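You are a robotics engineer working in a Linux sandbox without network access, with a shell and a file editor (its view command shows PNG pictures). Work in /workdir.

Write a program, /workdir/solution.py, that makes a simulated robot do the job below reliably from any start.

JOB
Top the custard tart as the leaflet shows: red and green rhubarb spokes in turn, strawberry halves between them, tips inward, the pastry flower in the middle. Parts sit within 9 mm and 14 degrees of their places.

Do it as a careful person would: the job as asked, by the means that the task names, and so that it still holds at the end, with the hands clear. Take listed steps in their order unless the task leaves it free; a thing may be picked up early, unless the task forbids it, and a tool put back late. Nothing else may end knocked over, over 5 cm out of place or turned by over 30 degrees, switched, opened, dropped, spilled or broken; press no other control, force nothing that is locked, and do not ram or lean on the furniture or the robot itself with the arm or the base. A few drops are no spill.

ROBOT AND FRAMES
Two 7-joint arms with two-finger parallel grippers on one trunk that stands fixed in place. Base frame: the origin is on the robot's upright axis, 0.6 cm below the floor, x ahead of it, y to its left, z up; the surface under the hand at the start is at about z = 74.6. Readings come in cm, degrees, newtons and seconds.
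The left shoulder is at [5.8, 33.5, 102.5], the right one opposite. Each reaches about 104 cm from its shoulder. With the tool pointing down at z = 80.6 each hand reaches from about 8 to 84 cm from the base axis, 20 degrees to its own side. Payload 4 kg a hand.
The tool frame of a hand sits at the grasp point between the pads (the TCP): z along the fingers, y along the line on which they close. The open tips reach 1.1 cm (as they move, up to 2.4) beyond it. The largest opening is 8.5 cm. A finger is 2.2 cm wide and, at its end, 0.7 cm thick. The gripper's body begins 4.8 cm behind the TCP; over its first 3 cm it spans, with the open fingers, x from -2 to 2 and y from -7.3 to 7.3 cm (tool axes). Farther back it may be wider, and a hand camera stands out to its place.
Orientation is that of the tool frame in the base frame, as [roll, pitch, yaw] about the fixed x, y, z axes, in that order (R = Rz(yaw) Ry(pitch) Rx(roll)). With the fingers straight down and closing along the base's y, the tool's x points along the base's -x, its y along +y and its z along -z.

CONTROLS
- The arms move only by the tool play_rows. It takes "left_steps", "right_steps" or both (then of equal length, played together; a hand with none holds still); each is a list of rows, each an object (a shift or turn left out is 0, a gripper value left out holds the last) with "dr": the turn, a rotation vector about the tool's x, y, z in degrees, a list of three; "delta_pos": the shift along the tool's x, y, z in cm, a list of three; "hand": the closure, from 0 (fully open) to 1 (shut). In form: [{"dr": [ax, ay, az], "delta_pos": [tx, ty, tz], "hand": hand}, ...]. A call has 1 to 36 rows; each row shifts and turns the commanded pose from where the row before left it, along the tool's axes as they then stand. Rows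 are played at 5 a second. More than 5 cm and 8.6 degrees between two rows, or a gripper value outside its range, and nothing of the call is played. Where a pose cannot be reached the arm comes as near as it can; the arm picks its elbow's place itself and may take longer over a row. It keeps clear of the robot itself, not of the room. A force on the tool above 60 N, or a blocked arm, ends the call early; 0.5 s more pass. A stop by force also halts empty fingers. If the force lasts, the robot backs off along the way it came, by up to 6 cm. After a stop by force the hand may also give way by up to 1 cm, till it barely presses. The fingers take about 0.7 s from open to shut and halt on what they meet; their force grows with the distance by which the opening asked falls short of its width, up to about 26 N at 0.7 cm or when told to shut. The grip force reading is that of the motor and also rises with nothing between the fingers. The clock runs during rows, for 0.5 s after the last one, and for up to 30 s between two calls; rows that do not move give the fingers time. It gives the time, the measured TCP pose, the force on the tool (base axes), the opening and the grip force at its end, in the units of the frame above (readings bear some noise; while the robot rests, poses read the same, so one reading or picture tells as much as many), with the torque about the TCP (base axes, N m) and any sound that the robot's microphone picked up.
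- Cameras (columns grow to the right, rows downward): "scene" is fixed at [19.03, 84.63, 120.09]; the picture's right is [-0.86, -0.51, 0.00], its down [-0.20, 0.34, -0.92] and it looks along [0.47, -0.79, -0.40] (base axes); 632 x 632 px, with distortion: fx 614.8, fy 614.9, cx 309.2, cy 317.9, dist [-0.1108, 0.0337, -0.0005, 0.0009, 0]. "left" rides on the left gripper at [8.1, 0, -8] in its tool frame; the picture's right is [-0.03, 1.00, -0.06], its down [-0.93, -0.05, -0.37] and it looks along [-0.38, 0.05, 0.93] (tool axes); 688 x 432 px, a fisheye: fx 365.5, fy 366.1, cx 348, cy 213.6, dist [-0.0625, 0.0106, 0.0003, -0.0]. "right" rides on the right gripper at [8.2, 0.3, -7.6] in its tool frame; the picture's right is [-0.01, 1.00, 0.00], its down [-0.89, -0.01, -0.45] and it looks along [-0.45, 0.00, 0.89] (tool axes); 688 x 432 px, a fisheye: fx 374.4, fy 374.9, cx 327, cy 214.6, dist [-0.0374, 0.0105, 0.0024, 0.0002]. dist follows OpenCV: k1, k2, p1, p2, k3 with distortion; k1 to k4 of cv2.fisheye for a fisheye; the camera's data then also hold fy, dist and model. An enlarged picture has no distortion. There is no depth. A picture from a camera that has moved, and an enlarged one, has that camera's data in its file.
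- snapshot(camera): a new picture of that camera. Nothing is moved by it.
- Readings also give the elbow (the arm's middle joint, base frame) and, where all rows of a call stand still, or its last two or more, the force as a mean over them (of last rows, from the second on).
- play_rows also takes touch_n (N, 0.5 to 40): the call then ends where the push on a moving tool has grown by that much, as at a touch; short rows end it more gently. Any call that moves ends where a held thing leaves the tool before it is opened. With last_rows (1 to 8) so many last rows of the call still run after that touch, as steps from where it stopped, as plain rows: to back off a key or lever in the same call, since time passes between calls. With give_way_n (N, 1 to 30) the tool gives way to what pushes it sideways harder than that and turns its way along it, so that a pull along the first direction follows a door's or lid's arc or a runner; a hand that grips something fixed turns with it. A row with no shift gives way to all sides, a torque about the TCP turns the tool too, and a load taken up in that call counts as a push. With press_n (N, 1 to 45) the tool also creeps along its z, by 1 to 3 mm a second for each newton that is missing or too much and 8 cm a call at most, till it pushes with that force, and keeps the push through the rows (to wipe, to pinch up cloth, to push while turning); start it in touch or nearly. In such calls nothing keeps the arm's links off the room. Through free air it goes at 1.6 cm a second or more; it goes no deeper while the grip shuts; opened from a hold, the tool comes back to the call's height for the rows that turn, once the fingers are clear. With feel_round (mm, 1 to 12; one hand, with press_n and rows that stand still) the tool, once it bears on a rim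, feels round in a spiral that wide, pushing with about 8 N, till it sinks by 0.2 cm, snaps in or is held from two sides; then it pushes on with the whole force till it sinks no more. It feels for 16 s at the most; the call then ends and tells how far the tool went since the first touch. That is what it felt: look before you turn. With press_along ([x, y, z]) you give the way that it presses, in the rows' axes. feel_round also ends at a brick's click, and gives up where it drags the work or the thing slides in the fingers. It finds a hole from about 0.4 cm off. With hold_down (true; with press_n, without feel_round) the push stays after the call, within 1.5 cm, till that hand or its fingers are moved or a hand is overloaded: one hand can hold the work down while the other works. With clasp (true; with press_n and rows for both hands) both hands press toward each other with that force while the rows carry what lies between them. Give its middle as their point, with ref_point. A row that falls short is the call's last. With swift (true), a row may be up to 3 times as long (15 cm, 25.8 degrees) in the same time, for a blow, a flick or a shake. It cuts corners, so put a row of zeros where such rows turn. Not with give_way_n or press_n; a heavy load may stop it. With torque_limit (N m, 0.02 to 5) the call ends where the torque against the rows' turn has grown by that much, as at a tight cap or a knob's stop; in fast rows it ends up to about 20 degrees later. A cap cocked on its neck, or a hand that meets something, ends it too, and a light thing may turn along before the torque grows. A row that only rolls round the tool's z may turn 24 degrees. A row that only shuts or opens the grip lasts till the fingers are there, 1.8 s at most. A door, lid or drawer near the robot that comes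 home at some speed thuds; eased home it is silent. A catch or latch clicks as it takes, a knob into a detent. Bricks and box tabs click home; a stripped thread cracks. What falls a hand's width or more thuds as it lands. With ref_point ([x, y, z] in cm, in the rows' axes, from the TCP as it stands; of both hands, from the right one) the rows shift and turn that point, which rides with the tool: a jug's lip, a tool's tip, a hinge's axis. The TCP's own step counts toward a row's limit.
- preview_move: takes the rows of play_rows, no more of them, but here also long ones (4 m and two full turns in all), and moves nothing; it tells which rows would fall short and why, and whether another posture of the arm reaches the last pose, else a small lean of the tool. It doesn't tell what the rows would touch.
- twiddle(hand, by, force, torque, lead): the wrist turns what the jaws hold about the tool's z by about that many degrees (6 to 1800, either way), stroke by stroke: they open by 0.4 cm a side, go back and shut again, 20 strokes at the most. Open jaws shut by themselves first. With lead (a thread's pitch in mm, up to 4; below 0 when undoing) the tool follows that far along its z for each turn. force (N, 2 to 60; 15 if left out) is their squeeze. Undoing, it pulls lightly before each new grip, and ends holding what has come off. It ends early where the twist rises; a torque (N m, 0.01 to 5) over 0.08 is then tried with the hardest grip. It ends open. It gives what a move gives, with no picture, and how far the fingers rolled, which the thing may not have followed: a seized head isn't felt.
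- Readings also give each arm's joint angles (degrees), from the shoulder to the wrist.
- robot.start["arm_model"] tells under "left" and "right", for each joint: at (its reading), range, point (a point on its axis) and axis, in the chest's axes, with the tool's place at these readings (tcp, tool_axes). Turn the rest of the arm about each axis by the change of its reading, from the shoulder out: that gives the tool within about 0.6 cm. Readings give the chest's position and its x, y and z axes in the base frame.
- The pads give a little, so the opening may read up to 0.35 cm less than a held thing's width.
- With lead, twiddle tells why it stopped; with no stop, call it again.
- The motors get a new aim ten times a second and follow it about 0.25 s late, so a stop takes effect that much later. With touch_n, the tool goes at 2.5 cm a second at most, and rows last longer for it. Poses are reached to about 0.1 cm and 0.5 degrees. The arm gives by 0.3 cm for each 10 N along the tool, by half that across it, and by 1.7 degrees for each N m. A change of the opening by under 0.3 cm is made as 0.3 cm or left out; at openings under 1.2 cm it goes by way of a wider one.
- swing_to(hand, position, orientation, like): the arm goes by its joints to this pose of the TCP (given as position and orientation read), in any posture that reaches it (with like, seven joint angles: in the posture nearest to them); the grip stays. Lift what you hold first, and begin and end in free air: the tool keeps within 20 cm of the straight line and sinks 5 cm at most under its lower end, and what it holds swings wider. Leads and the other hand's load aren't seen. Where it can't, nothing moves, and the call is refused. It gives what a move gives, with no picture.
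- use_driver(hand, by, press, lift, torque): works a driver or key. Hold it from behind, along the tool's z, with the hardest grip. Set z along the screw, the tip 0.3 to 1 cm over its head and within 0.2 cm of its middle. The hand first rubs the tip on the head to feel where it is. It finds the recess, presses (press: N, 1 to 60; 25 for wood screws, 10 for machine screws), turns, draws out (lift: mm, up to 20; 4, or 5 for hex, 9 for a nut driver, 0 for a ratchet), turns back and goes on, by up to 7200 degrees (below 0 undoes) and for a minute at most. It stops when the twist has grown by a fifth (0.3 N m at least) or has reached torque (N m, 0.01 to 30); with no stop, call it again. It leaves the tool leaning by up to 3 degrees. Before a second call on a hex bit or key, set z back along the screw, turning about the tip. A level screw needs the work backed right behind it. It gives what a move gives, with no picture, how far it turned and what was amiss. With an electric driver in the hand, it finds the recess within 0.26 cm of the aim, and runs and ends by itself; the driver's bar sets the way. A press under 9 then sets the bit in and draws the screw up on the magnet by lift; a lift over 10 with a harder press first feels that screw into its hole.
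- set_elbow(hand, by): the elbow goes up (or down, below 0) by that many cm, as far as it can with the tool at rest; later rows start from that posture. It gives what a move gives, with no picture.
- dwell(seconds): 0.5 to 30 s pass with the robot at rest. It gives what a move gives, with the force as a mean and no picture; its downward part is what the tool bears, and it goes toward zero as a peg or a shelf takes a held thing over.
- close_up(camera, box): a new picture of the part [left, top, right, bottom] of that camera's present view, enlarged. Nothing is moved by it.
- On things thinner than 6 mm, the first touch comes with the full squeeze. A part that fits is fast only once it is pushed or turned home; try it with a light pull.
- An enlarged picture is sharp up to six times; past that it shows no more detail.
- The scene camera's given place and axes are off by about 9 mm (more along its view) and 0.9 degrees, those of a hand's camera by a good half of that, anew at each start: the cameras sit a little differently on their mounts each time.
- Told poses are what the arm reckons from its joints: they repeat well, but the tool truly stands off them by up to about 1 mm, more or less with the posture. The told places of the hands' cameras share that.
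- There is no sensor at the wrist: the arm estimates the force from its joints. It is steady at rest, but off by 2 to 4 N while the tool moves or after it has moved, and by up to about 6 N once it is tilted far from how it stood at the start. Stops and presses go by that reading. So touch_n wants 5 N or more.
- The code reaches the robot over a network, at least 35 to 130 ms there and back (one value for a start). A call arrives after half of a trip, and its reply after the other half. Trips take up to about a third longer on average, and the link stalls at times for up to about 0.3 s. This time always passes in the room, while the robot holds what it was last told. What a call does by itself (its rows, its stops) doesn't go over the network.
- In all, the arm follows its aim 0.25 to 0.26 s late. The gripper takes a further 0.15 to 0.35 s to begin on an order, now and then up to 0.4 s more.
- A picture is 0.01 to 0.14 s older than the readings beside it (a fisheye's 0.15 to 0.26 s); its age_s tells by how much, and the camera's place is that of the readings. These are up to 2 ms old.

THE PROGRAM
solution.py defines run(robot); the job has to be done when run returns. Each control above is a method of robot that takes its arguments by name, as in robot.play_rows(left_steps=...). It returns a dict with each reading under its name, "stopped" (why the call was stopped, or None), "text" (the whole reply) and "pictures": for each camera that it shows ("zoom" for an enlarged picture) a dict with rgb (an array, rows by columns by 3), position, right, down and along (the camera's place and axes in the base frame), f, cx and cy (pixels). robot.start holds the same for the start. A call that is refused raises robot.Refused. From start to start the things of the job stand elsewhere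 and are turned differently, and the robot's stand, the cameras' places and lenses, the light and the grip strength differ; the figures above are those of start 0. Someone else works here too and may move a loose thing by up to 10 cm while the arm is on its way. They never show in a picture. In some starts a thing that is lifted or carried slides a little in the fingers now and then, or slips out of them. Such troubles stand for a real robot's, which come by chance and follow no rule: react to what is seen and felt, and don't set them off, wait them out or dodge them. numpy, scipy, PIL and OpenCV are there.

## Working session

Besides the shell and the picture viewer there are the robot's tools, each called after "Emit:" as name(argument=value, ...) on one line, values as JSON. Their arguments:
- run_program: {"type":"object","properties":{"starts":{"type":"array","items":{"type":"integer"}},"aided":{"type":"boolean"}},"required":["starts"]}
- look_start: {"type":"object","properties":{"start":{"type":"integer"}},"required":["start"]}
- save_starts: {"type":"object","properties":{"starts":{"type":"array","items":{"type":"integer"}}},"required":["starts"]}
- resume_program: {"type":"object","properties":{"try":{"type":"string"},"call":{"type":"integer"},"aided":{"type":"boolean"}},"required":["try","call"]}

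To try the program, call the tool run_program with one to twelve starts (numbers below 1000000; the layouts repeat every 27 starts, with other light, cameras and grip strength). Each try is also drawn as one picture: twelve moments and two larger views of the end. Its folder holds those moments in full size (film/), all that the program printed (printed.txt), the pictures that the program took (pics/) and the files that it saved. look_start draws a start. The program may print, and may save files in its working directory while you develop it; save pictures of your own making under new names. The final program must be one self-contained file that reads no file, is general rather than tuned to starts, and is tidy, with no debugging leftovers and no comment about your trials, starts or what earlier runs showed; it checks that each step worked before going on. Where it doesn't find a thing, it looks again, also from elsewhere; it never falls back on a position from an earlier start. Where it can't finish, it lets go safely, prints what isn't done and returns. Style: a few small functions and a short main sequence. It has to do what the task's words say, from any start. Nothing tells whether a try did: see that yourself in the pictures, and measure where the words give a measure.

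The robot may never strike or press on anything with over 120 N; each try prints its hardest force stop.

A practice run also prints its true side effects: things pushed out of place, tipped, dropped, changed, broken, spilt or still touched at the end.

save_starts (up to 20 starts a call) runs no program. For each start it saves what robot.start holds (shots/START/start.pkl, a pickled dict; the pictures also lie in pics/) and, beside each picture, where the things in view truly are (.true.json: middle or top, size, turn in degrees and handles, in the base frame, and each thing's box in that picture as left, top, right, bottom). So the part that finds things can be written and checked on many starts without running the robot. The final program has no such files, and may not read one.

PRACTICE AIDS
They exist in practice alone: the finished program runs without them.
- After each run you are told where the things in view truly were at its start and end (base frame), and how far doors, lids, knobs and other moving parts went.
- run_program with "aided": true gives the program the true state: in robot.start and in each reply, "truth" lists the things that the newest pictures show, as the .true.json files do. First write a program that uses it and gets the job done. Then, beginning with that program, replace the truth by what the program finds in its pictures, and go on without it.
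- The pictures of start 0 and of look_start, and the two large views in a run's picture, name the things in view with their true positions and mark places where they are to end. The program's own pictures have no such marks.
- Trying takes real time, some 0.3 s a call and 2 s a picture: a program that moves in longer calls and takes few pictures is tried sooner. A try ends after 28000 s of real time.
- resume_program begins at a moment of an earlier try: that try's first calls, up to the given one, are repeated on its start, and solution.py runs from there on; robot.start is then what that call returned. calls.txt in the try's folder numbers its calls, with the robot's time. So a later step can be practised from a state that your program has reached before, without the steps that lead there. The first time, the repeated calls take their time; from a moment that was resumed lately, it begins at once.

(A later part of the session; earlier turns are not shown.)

```bash
cd /workdir; cat dev/mk.sh; wc -l dev/p*.py; cat dev/p1.py
```

```text
cd /workdir; cat dev/p1.py dev/p2.py > dev/sol.py
if [ "$1" = final ]; then cp dev/sol.py solution.py; else cat dev/sol.py dev/p3.py $1 > solution.py; fi
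python -c "import ast;ast.parse(open('solution.py').read())"
   644 dev/p1.py
   499 dev/p1_old.py
   540 dev/p2.py
   474 dev/p2_old.py
    86 dev/p3.py
    40 dev/plan.py
  2283 total
"""Top the custard tart as the leaflet shows: flower, red spokes, green spokes, strawberries.

Lengths are in cm and angles in degrees. A pose is a 4 x 4 matrix in the base frame. A part's
own frame lies in the middle of its flat underside, with x along it (toward a berry's tip).
"""
import copy
import itertools
import math
from collections import Counter, namedtuple
from dataclasses import dataclass, field

import cv2
import numpy as np
from scipy import ndimage
from scipy.optimize import least_squares, linear_sum_assignment, minimize
from scipy.spatial import ConvexHull, cKDTree
from scipy.spatial.transform import Rotation

# The leaflet's plan and the sizes of the things; heights count from the table top.
SPOKE_RADIUS, BERRY_RADIUS = 6.4, 8.15
RIM_OUTER, RIM_INNER, FLUTES, FLUTE_DEPTH = 11.28, 10.38, 40, 0.12
BOARD_TOP, CUSTARD_TOP, RIM_TOP = 0.8, 2.0, 2.7
BOARD_SIZE = np.array([25, 20])
LEAFLET_WIDTH, LEAFLET_BACK, LEAFLET_HEIGHT = 40.6, 15.0, 26.8
FLOWER, RED, GREEN, BERRY = "pastry flower", "red rhubarb", "green rhubarb", "strawberry half"
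SHIFT_ALLOWED, TURN_ALLOWED = 0.55, 10               # the job's tolerances, less what the cameras may err
FULL_GAP = 8.5


# ---------------------------------------------------------------- geometry

def pose(position=(0, 0, 0), yaw=0.0, pitch=0.0, roll=0.0):
    """A pose, or a stack of poses where the angles are arrays."""
    angles = np.stack(np.broadcast_arrays(roll, pitch, yaw), -1)
    matrix = np.tile(np.eye(4), (*angles.shape[:-1], 1, 1))
    matrix[..., :3, :3] = Rotation.from_euler("xyz", angles, degrees=True).as_matrix()
    matrix[..., :3, 3] = position
    return matrix


def nudge(vector):
    """The pose given by a shift and a rotation vector in radians."""
    matrix = np.eye(4)
    matrix[:3, :3] = cv2.Rodrigues(np.array(vector[3:], float))[0]
    matrix[:3, 3] = vector[:3]
    return matrix


def moved(frame, points):
    """Points given in a frame, or in each frame of a stack, as they lie in the base frame."""
    points = np.asarray(points)
    origin = frame[..., None, :3, 3] if frame.ndim == 3 and points.ndim == 2 else frame[..., :3, 3]
    return (frame[..., :3, :3] @ points if points.ndim == 1 else points @ frame[..., :3, :3].swapaxes(-1, -2)) + origin


def yaw_of(frame):
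    return math.degrees(math.atan2(frame[1, 0], frame[0, 0]))


def tilt_of(frame):
    return math.degrees(math.acos(np.clip(frame[2, 2], -1, 1)))


def wrap(angle, period=360):
    return (angle + period / 2) % period - period / 2


def apart(a, b):
    """The distance as seen from above."""
    return np.linalg.norm(np.asarray(a)[..., :2] - np.asarray(b)[..., :2], axis=-1)


def ring(radius, height, count):
    angle = np.arange(count) * 2 * np.pi / count
    return np.stack([radius * np.cos(angle), radius * np.sin(angle), np.full(count, height)], -1)


def grid(low, high, height, step):
    x, y = np.mgrid[low[0]:high[0]:step, low[1]:high[1]:step]
    return np.stack([x, y, np.full(x.shape, height)], -1)


# ---------------------------------------------------------------- shapes of the parts

class Shape:
    """A part's body, and points along the edges of its convex, coloured portion."""

    def __init__(self, colour, symmetry, corners, body=None, toppled=()):
        self.colour, self.symmetry = colour, symmetry
        hull = ConvexHull(corners)
        points, normals = [], []
        for face, (triangle, neighbours) in enumerate(zip(hull.simplices, hull.neighbors)):
            for corner, other in enumerate(neighbours):
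                pair = hull.equations[[face, other], :3]
                if face < other and pair[0] @ pair[1] < 0.99999:
                    a, b = corners[np.delete(triangle, corner)]
                    count = math.ceil(np.linalg.norm(a - b) / 0.25)
                    points += [a + (b - a) * (i + 0.5) / count for i in range(count)]
                    normals += [pair] * count
        self.points, self.normals = np.array(points), np.array(normals)
        self.skin = abs(self.normals[..., 0]) < 0.999          # cut ends are pale
        self.body = self.points if body is None else body
        self.faces = ConvexHull(self.body).equations
        self.middle = (self.body.min(0) + self.body.max(0)) / 2
        turns = [pose(pitch=pitch, roll=roll) @ pose(-self.middle) for pitch, roll in ((0, 0), *toppled)]
        self.rests = [pose([0, 0, -moved(turn, self.body)[:, 2].min()]) @ turn for turn in turns]


def loft(profile, section):
    return np.array([(x, scale * y, scale * z) for x, scale in profile for y, z in section])


def make_shapes():
    arch = np.linspace(0, np.pi, 11)
    berry = loft([(1.6, 0), (1.55, 0.26), (1.43, 0.48), (1.1, 0.82), (0.7, 1.09), (0.3, 1.26),
                  (-0.1, 1.36), (-0.5, 1.4), (-0.9, 1.36), (-1.3, 1.25), (-1.6, 1.03)],
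                 list(zip(np.cos(arch), 1.06 * np.sin(arch))))
    side = [(0.9, 0), (0.9, 0.55), (0.8, 0.98), (0.58, 1.25), (0.22, 1.4)]
    stick = loft([(-2.9, 1), (2.9, 1)], side + [(-y, z) for y, z in side])
    jam = np.vstack([ring(0.83, 0.92, 20), ring(0.7, 1.1, 20), ring(0.3, 1.2, 20)])
    pastry = np.vstack([ring(r, z, 40) for r, z in ((2.35, 0), (2.35, 0.9), (1.6, 1), (0.7, 1.2))])
    rolled = [(0, roll) for roll in (97, -97, 121, -121, 180)]
    return {FLOWER: Shape("red", 45, jam, pastry),
            RED: Shape("red", 180, stick, toppled=rolled),
            GREEN: Shape("green", 180, stick, toppled=rolled),
            BERRY: Shape("red", 360, berry, toppled=[(-89.9, 0), (12, 180)])}


def make_cut_face():
    """Points on and around a berry's cut face, and how red they are: a red rim round a pale core."""
    points = grid((-1.5, -1.8), (2.0, 1.9), 0, 0.15)
    outline = ConvexHull(SHAPES[BERRY].body[:, :2]).equations
    depth = -(points[..., :2] @ outline[:, :2].T + outline[:, 2]).max(-1)
    from_core = np.hypot(np.maximum(points[..., 0] - 0.75, 0), points[..., 1])
    redness = np.interp(depth, [-0.1, 0.05], [0, 1]) * np.interp(from_core, [0.3, 0.75, 1.3], [0, 0.8, 1])
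    return points, ndimage.gaussian_filter(redness, 1), depth > -0.35


SHAPES = make_shapes()
CUT_FACE = make_cut_face()


@dataclass(eq=False)
class Part:
    kind: str
    pose: np.ndarray

    @property
    def shape(self):
        return SHAPES[self.kind]

    @property
    def middle(self):
        return moved(self.pose, self.shape.middle)

    @property
    def body(self):
        return moved(self.pose, self.shape.body)

    @property
    def face_up(self):
        return self.kind == BERRY and tilt_of(self.pose) > 115


def tip_reach(gap):
    """How far the fingertips stand out beyond the TCP."""
    return float(np.interp(gap, [1.8, 2.8, 4, 6, 7.3, FULL_GAP], [2.43, 2.38, 2.27, 1.92, 1.58, 1.1]))


# ---------------------------------------------------------------- pictures

def surroundings(score):
    """The level that a colour score has on the large surfaces near each pixel."""
    small = ndimage.maximum_filter(ndimage.median_filter(score[4::8, 4::8], 25), 5)
    return cv2.resize(small, score.shape[::-1])


def edge_distance(chroma, seeds):
    """Grow sure pixels to the colour edge; give each pixel's signed distance from that edge."""
    seeds = ndimage.binary_opening(seeds, np.ones((3, 3)))
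    near = ndimage.binary_fill_holes(ndimage.binary_dilation(seeds, iterations=7))
    nearest = ndimage.distance_transform_edt(near, return_distances=False, return_indices=True)
    behind = cv2.blur(chroma, (3, 3))[tuple(nearest)]
    weight = seeds.astype(np.float32)
    own = cv2.blur(chroma * weight[..., None], (21, 21)) / (cv2.blur(weight, (21, 21))[..., None] + 1e-6)
    contrast = np.linalg.norm(own - behind, axis=-1) + 1e-6
    mask = near & (((chroma - behind) * (own - behind)).sum(-1) / contrast > np.clip(0.27 * contrast, 0.09, 0.24))
    mask = cv2.morphologyEx(mask.astype(np.uint8), cv2.MORPH_CLOSE, np.ones((3, 3)))
    mask = ndimage.binary_opening(ndimage.binary_fill_holes(mask), np.ones((3, 3))).astype(np.uint8)
    inside, outside = (cv2.distanceTransform(m, cv2.DIST_L2, 5) for m in (mask, 1 - mask))
    return cv2.GaussianBlur(np.where(mask, 0.5 - inside, np.minimum(outside, 200) - 0.5), (0, 0), 0.8)
< truncated lines 241-406 >
...] * (misfit(pair[1], views) + 0.015))[1]
    if part.kind == FLOWER:
        part.pose = part.pose @ pose(yaw=wrap(petal_yaw(part, views) - yaw_of(part.pose), 45))
    return part


def overlap(a, b):
    """Whether two parts would have to be inside each other."""
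    return any((moved(np.linalg.inv(p.pose), q.body) @ p.shape.faces[:, :3].T + p.shape.faces[:, 3]).max(1).min() < -0.45
               for p, q in ((a, b), (b, a))) if apart(a.middle, b.middle) < 6 else False


# ---------------------------------------------------------------- finding the tart, the leaflet and the boards

WORK_AREA = (36, -54), (94, 62)
CLEAR_RIM = 0.28


def edge_map(view, area):
    """The strength of colour edges on a level grid, as a function of their direction."""
    colours = view.sample(view.log, area)
    along_x, along_y = (ndimage.gaussian_filter(colours, (1, 1, 0), order=o) for o in ((1, 0, 0), (0, 1, 0)))
    tensor = np.stack([(a * b).sum(-1) for a, b in ((along_x, along_x), (along_x, along_y), (along_y, along_y))])
    return tensor * view.sees(area)


def rough_tart(views, height, step=0.2):
    """The middle of the best circle of the rim's size."""
    area = grid(*WORK_AREA, height, step)
    x, y = np.mgrid[-60:61, -60:61] * step
    radius = np.hypot(x, y) + 1e-6
    band = ((radius > RIM_INNER - 0.3) & (radius < RIM_OUTER + 0.3)) / radius ** 2
    score = 0
    for view in views:
        xx, xy, yy = edge_map(view, area)
        strength = xx + yy + 0.06 ** 2
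        score += cv2.filter2D((xx - yy) / strength, -1, band * (x * x - y * y), borderType=cv2.BORDER_CONSTANT)
        score += cv2.filter2D(2 * xy / strength, -1, band * 2 * x * y, borderType=cv2.BORDER_CONSTANT)
    return area[np.unravel_index(score.argmax(), score.shape)]


def fit_rim(views, middle):
    """Match both edges of the fluted rim near a guess: its middle, a crest's direction, and how well it shows."""
    outward = ring(1, 0, 6 * FLUTES + 1)
    angle = np.arctan2(outward[:, 1], outward[:, 0])

    def mismatch(guess):
        wave = FLUTE_DEPTH * np.cos(FLUTES * (angle - guess[2] / RIM_OUTER))
        radii = np.add.outer(np.add.outer([RIM_INNER, RIM_OUTER], [-0.08, 0.08]), wave)
        darkening = []
        for view in views:
            points = radii[..., None] * outward + middle + [*guess[:2], RIM_TOP - CUSTARD_TOP]
            points[0, :, outward @ (view.eye - middle) < RIM_INNER, 2] = middle[2]      # the wall's foot shows
            brightness = view.sample(view.log[..., 1], points)
            darkening += list((brightness[:, 0] - brightness[:, 1])[view.sees(points[:, 0])])
        return -np.tanh(np.array(darkening) / 0.15).sum() / max(len(darkening), 4 * FLUTES)

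    shifts = np.arange(-1.2, 1.3, 0.3)
    start = np.array(min(itertools.product(shifts, shifts, (0, 0.6, 1.2)), key=mismatch))
    best = minimize(mismatch, start, method="Nelder-Mead",
                    options=dict(initial_simplex=start + 0.15 * np.eye(4, 3, -1), xatol=0.01))
    return middle + [*best.x[:2], 0], math.degrees(best.x[2] / RIM_OUTER), -best.fun


def greyness(views, area):
    """How much greyer than the table the views show each point of a grid."""
    seen = np.array([view.sees(area) for view in views])
    return (seen * [view.sample(view.greyness, area) for view in views]).sum(0) / np.maximum(seen.sum(0), 1)


def best_match(views, middle, low, high, yaws, score_of, step=0.2):
    """The pose at which a pattern of greyness scores best, between low and high from a middle."""
    corner = middle - 62
    whole, best = greyness(views, grid(corner, middle + 62, middle[2], step)), (-np.inf, None)
    for yaw in yaws:
        area = moved(pose(middle + [*np.add(low, high) / 2, 0], yaw), grid((-36, -36), (36, 36), 0, step))
        score = score_of(ndimage.map_coordinates(whole, np.moveaxis(area - corner, -1, 0)[:2] / step, order=1), step)
        score[~(((area - middle)[..., :2] > low) & ((area - middle)[..., :2] < high)).all(-1)] = -np.inf
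        if score.max() > best[0]:
            best = score.max(), pose(area[np.unravel_index(score.argmax(), score.shape)], yaw)
    return best[1]


def rises(grey, axis):
    return np.tanh(ndimage.gaussian_filter1d(grey, 1.2, axis, order=1) / 0.08)


def find_leaflet(views, tart_foot):
    """The middle of the leaflet's foot: a white edge of known length behind the tart."""
    def score(grey, step):
        edge, length = rises(grey, 0), round(LEAFLET_WIDTH / step)
        return 2 * ndimage.uniform_filter1d(edge, length, 1) - ndimage.uniform_filter1d(edge, length + 30, 1)

    return best_match(views, tart_foot, (9, -13), (32, 13), range(-20, 21), score)


def find_board(views, level, side):
    """The middle of the grey board on one side of the tart."""
    def score(grey, step):
        cells, total = (BOARD_SIZE / step).astype(int), 0
        for axis in (0, 1):
            edge = ndimage.uniform_filter1d(rises(grey, axis), cells[1 - axis], 1 - axis)
            total += np.roll(edge, cells[axis] // 2, axis) - np.roll(edge, -(cells[axis] // 2), axis)
        return total

    return best_match(views, level, (-16, 28 * side - 12), (16, 28 * side + 12), np.arange(-90, 90, 1.5), score)


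# ---------------------------------------------------------------- a camera's mount

def patch_rays(view, height):
    """Lines of sight to the middles of the colour patches that are as large as a part."""
    mask = np.minimum(view.edges["red"], view.edges["green"]) < 0
    _, labels, stats, middles = cv2.connectedComponentsWithStats(mask.astype(np.uint8))
    rays = view.rays(middles)
    rays /= np.linalg.norm(rays, axis=1, keepdims=True)
    steepness = np.maximum(-rays @ view.camera[2, :3], 0.1)
    size = stats[:, cv2.CC_STAT_AREA] * ((view.eye[2] - height) / steepness / view.picture["f"]) ** 2
    whole = ~np.isin(np.arange(len(rays)), labels[view.free == 0])
    return rays[whole & (size > 4) & (size < 14) & (steepness > 0.6)]


def rough_mount(views, height):
    """The mount error with which the views agree on where the colour patches lie."""
    sights = [patch_rays(view, height) for view in views]

    def disagreement(vector):
        spots = []
        for view, rays in zip(views, sights):
            camera = view.told @ nudge(vector)
            rays = rays @ camera[:3, :3].T
            spots.append((camera[:3, 3] + rays * (height - camera[2, 3]) / rays[:, 2:])[:, :2])
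        gaps = np.vstack([(a[:, None] - b).reshape(-1, 2) for a, b in itertools.combinations(spots, 2)])
        return gaps

    vector, spread = np.zeros(6), np.array([0.5, 0.5, 0.5, 0.01, 0.01, 0.01])
    for limit in (2.5, 1.2, 0.7):
        same = np.linalg.norm(disagreement(vector), axis=1) < limit
        vector = least_squares(lambda v: np.append(disagreement(v)[same], 0.15 * v / spread), vector,
                               x_scale=spread, loss="soft_l1", f_scale=0.15).x
    return nudge(vector)


def refine_mount(mount, views, parts):
    """Fit the mount error together with the places of parts that lie flat."""
    parts = [part for part in parts if tilt_of(part.pose) < 1 and part.kind != FLOWER]
    for _ in range(4):
        stiffness, pull = np.diag(np.array([0.5, 0.5, 0.5, 0.01, 0.01, 0.01]) ** -2), np.zeros(6)
        for part in parts:
            blocks = []
            for view in views:
                points, errors, slopes = outline_errors(part, view)
                axes = view.camera[:3, :3]
                blocks.append(np.column_stack([
                    slopes[:, :2], np.cross(points - part.middle, slopes)[:, 2], np.ones(len(points)),
                    slopes @ axes, np.cross(points - view.eye, slopes) @ axes, errors])
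                    * robust_weights(errors, 0.1)[:, None])
            own, rest = np.hsplit(np.vstack(blocks), [4])
            rest = rest - own @ np.linalg.lstsq(own, rest, rcond=None)[0]
            stiffness += rest[:, :6].T @ rest[:, :6]
            pull += rest[:, :6].T @ rest[:, 6]
        mount = mount @ nudge(np.linalg.solve(stiffness, pull))
        for view in views:
            view.set_mount(mount)
        parts = [fit(part, views, LEVEL, 3) for part in parts]
    return mount


# ---------------------------------------------------------------- what is known of the table

def places(tart):
    """The parts as they are to lie, in the order of the leaflet's steps."""
    def spread(kind, radius, angles):
        return [Part(kind, tart @ pose(yaw=angle) @ pose([radius, 0, 0], 180)) for angle in angles]

    return ([Part(FLOWER, tart)] + spread(RED, SPOKE_RADIUS, range(0, 360, 90))
            + spread(GREEN, SPOKE_RADIUS, range(45, 360, 90)) + spread(BERRY, BERRY_RADIUS, np.arange(22.5, 360, 45)))


def fills(part, place):
    return (part.kind == place.kind and apart(part.middle, place.middle) < SHIFT_ALLOWED and tilt_of(part.pose) < 12
            and abs(wrap(yaw_of(part.pose) - yaw_of(place.pose), part.shape.symmetry)) < TURN_ALLOWED)


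@dataclass
class Scene:
    table: float
    tart: np.ndarray = None                             # on the custard's middle, x along a red spoke
    leaflet: np.ndarray = None
    boards: list = None
    parts: list = field(default_factory=list)
    failures: list = field(default_factory=list)        # tool poses at which a step went wrong
    inspections: int = 0

    def on_tart(self, points):
        return apart(points, self.tart[:3, 3]) < RIM_OUTER

    def open_places(self):
        return [place for place in places(self.tart) if not any(fills(part, place) for part in self.parts)]

    def loose_parts(self):
        plan = places(self.tart)
        return [part for part in self.parts if not any(fills(part, place) for place in plan)]

    def lacks_parts(self):
        return bool(Counter(place.kind for place in places(self.tart)) - Counter(part.kind for part in self.parts))

    def behind_leaflet(self, points):
        local = moved(np.linalg.inv(self.leaflet), points)
        return (local[..., 0] > 0) & (abs(local[..., 1]) < LEAFLET_WIDTH / 2 + 0.3 * local[..., 0])

    def locate_tart(self, views):
        middle, crest, clarity = fit_rim(views, rough_tart(views, self.table + CUSTARD_TOP))
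        if clarity > CLEAR_RIM:
            facing = 0 if self.tart is None else yaw_of(self.tart)
            self.tart = pose(middle, facing + wrap(crest - facing, 360 / FLUTES))
        return clarity > CLEAR_RIM

    def align_pattern(self):
        """Turn the pattern by whole flutes, if that suits the parts on the tart better."""
        laid = [part for part in self.parts if self.on_tart(part.middle)]
        turns = sorted(wrap(np.arange(FLUTES) * 360 / FLUTES), key=abs)[:FLUTES // 4 + 1]
        self.tart = max(self.tart @ pose(yaw=turns),
                        key=lambda tart: sum(fills(part, place) for place in places(tart) for part in laid))

    def locate_fixtures(self, views):
        foot = self.tart[:3, 3] - [0, 0, CUSTARD_TOP]
        self.leaflet = find_leaflet(views, foot)
        self.boards = [find_board(views, foot + [0, 0, BOARD_TOP], side) for side in (1, -1)]

    def depth_on_board(self, spot):
        """How far a spot lies inside a board's edge; below zero outside it."""
        return max((BOARD_SIZE / 2 - abs(moved(np.linalg.inv(board), spot)[:2])).min() for board in self.boards)

    def levels_at(self, spot, doubt):
        """The heights of the surfaces on which a part may rest whose middle is within doubt of this spot."""
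        if self.on_tart(spot):
            return [self.table + CUSTARD_TOP]
        depth = self.depth_on_board(spot)
        return [self.table + top for top, fits in ((0, depth < doubt - 0.7), (BOARD_TOP, depth > -doubt)) if fits]

    def explanations(self, colour, spots, views):
        """Parts that may make a colour patch, lying flat, leaning or toppled, each with the odds against it."""
        level = np.mean(self.levels_at(spots[0], 2))
        guesses = [[Part(kind, pose([*spot[:2], level], yaw)) for spot in spots for yaw in range(0, shape.symmetry, 45)]
                   for kind, shape in SHAPES.items() if shape.colour == colour]
        leaning = min((fit(best_fit(parts, views), views) for parts in guesses), key=lambda part: misfit(part, views))
        shape, spot = leaning.shape, leaning.middle
        frames = [pose([*spot[:2], z], yaw_of(leaning.pose) + turn) for z in self.levels_at(spot, 0.5)
                  for turn in range(0, 360, 60 if leaning.kind == BERRY else 360)]
        steep = math.sin(math.radians(tilt_of(leaning.pose))) * np.ptp(shape.body[:, 0]) > 0.8 * BOARD_TOP
        return [(1.1 if steep and -3 < self.depth_on_board(spot) < 0.3 else 1.6, leaning)] + [
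            (odds, best_fit([Part(leaning.kind, frame @ rest) for frame in frames for rest in rests], views))
            for odds, rests in ((1, shape.rests[:1]), (1.4, shape.rests[1:])) if rests]

    def confirm(self, part, views):
        """Correct a part's pose by new views, or forget the part if they do not show it so."""
        self.parts.remove(part)
        views = [view.without(self.parts) for view in views]
        found = fit(part, views, LEVEL)
        if misfit(found, views) > POOR_FIT or apart(found.middle, part.middle) > 1:
            return False
        rivals = self.explanations(part.shape.colour, [found.middle], views) if misfit(found, views) > SURE_FIT else []
        if likeliest([(0.7, found), *rivals], views) is not found:
            return False
        part.pose = found.pose
        self.parts.append(part)
        return True

    def locate_parts(self, views, spot, reach=22):
        """Check the known parts around a spot, and add those that are new."""
        for part in [part for part in self.parts if apart(part.middle, spot) < reach - 2]:
            self.confirm(part, views)
        area = grid(spot - reach, spot + reach, self.table + BOARD_TOP + 0.5, 0.2)
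        area[self.on_tart(area), 2] = self.table + CUSTARD_TOP + 0.8
        for colour in ("red", "green"):
            unexplained = [view.without(self.parts) for view in views]
            seen, share = vote(unexplained, area, lambda view: view.edges[colour] < 1)
            patches = (seen > 1) & (share > 0.7) & ~self.behind_leaflet(area) & (apart(area, spot) < reach)
            while (depth := ndimage.distance_transform_edt(patches)).max() > 1.5:
                peak = area[np.unravel_index((ndimage.uniform_filter(depth, 3) * patches).argmax(), depth.shape)]
                spots = [peak, area[patches & (apart(area, peak) < 4)].mean(0)]
                patches &= apart(area, peak) > 1.2
                part = likeliest(self.explanations(colour, spots, unexplained), unexplained)
                if misfit(part, unexplained) < GOOD_FIT and not any(overlap(part, other) for other in self.parts):
                    self.parts.append(part)
                    unexplained = [view.without([part]) for view in unexplained]
                    patches[patches] = cKDTree(part.body[:, :2]).query(area[patches][:, :2])[0] > 0.6
```

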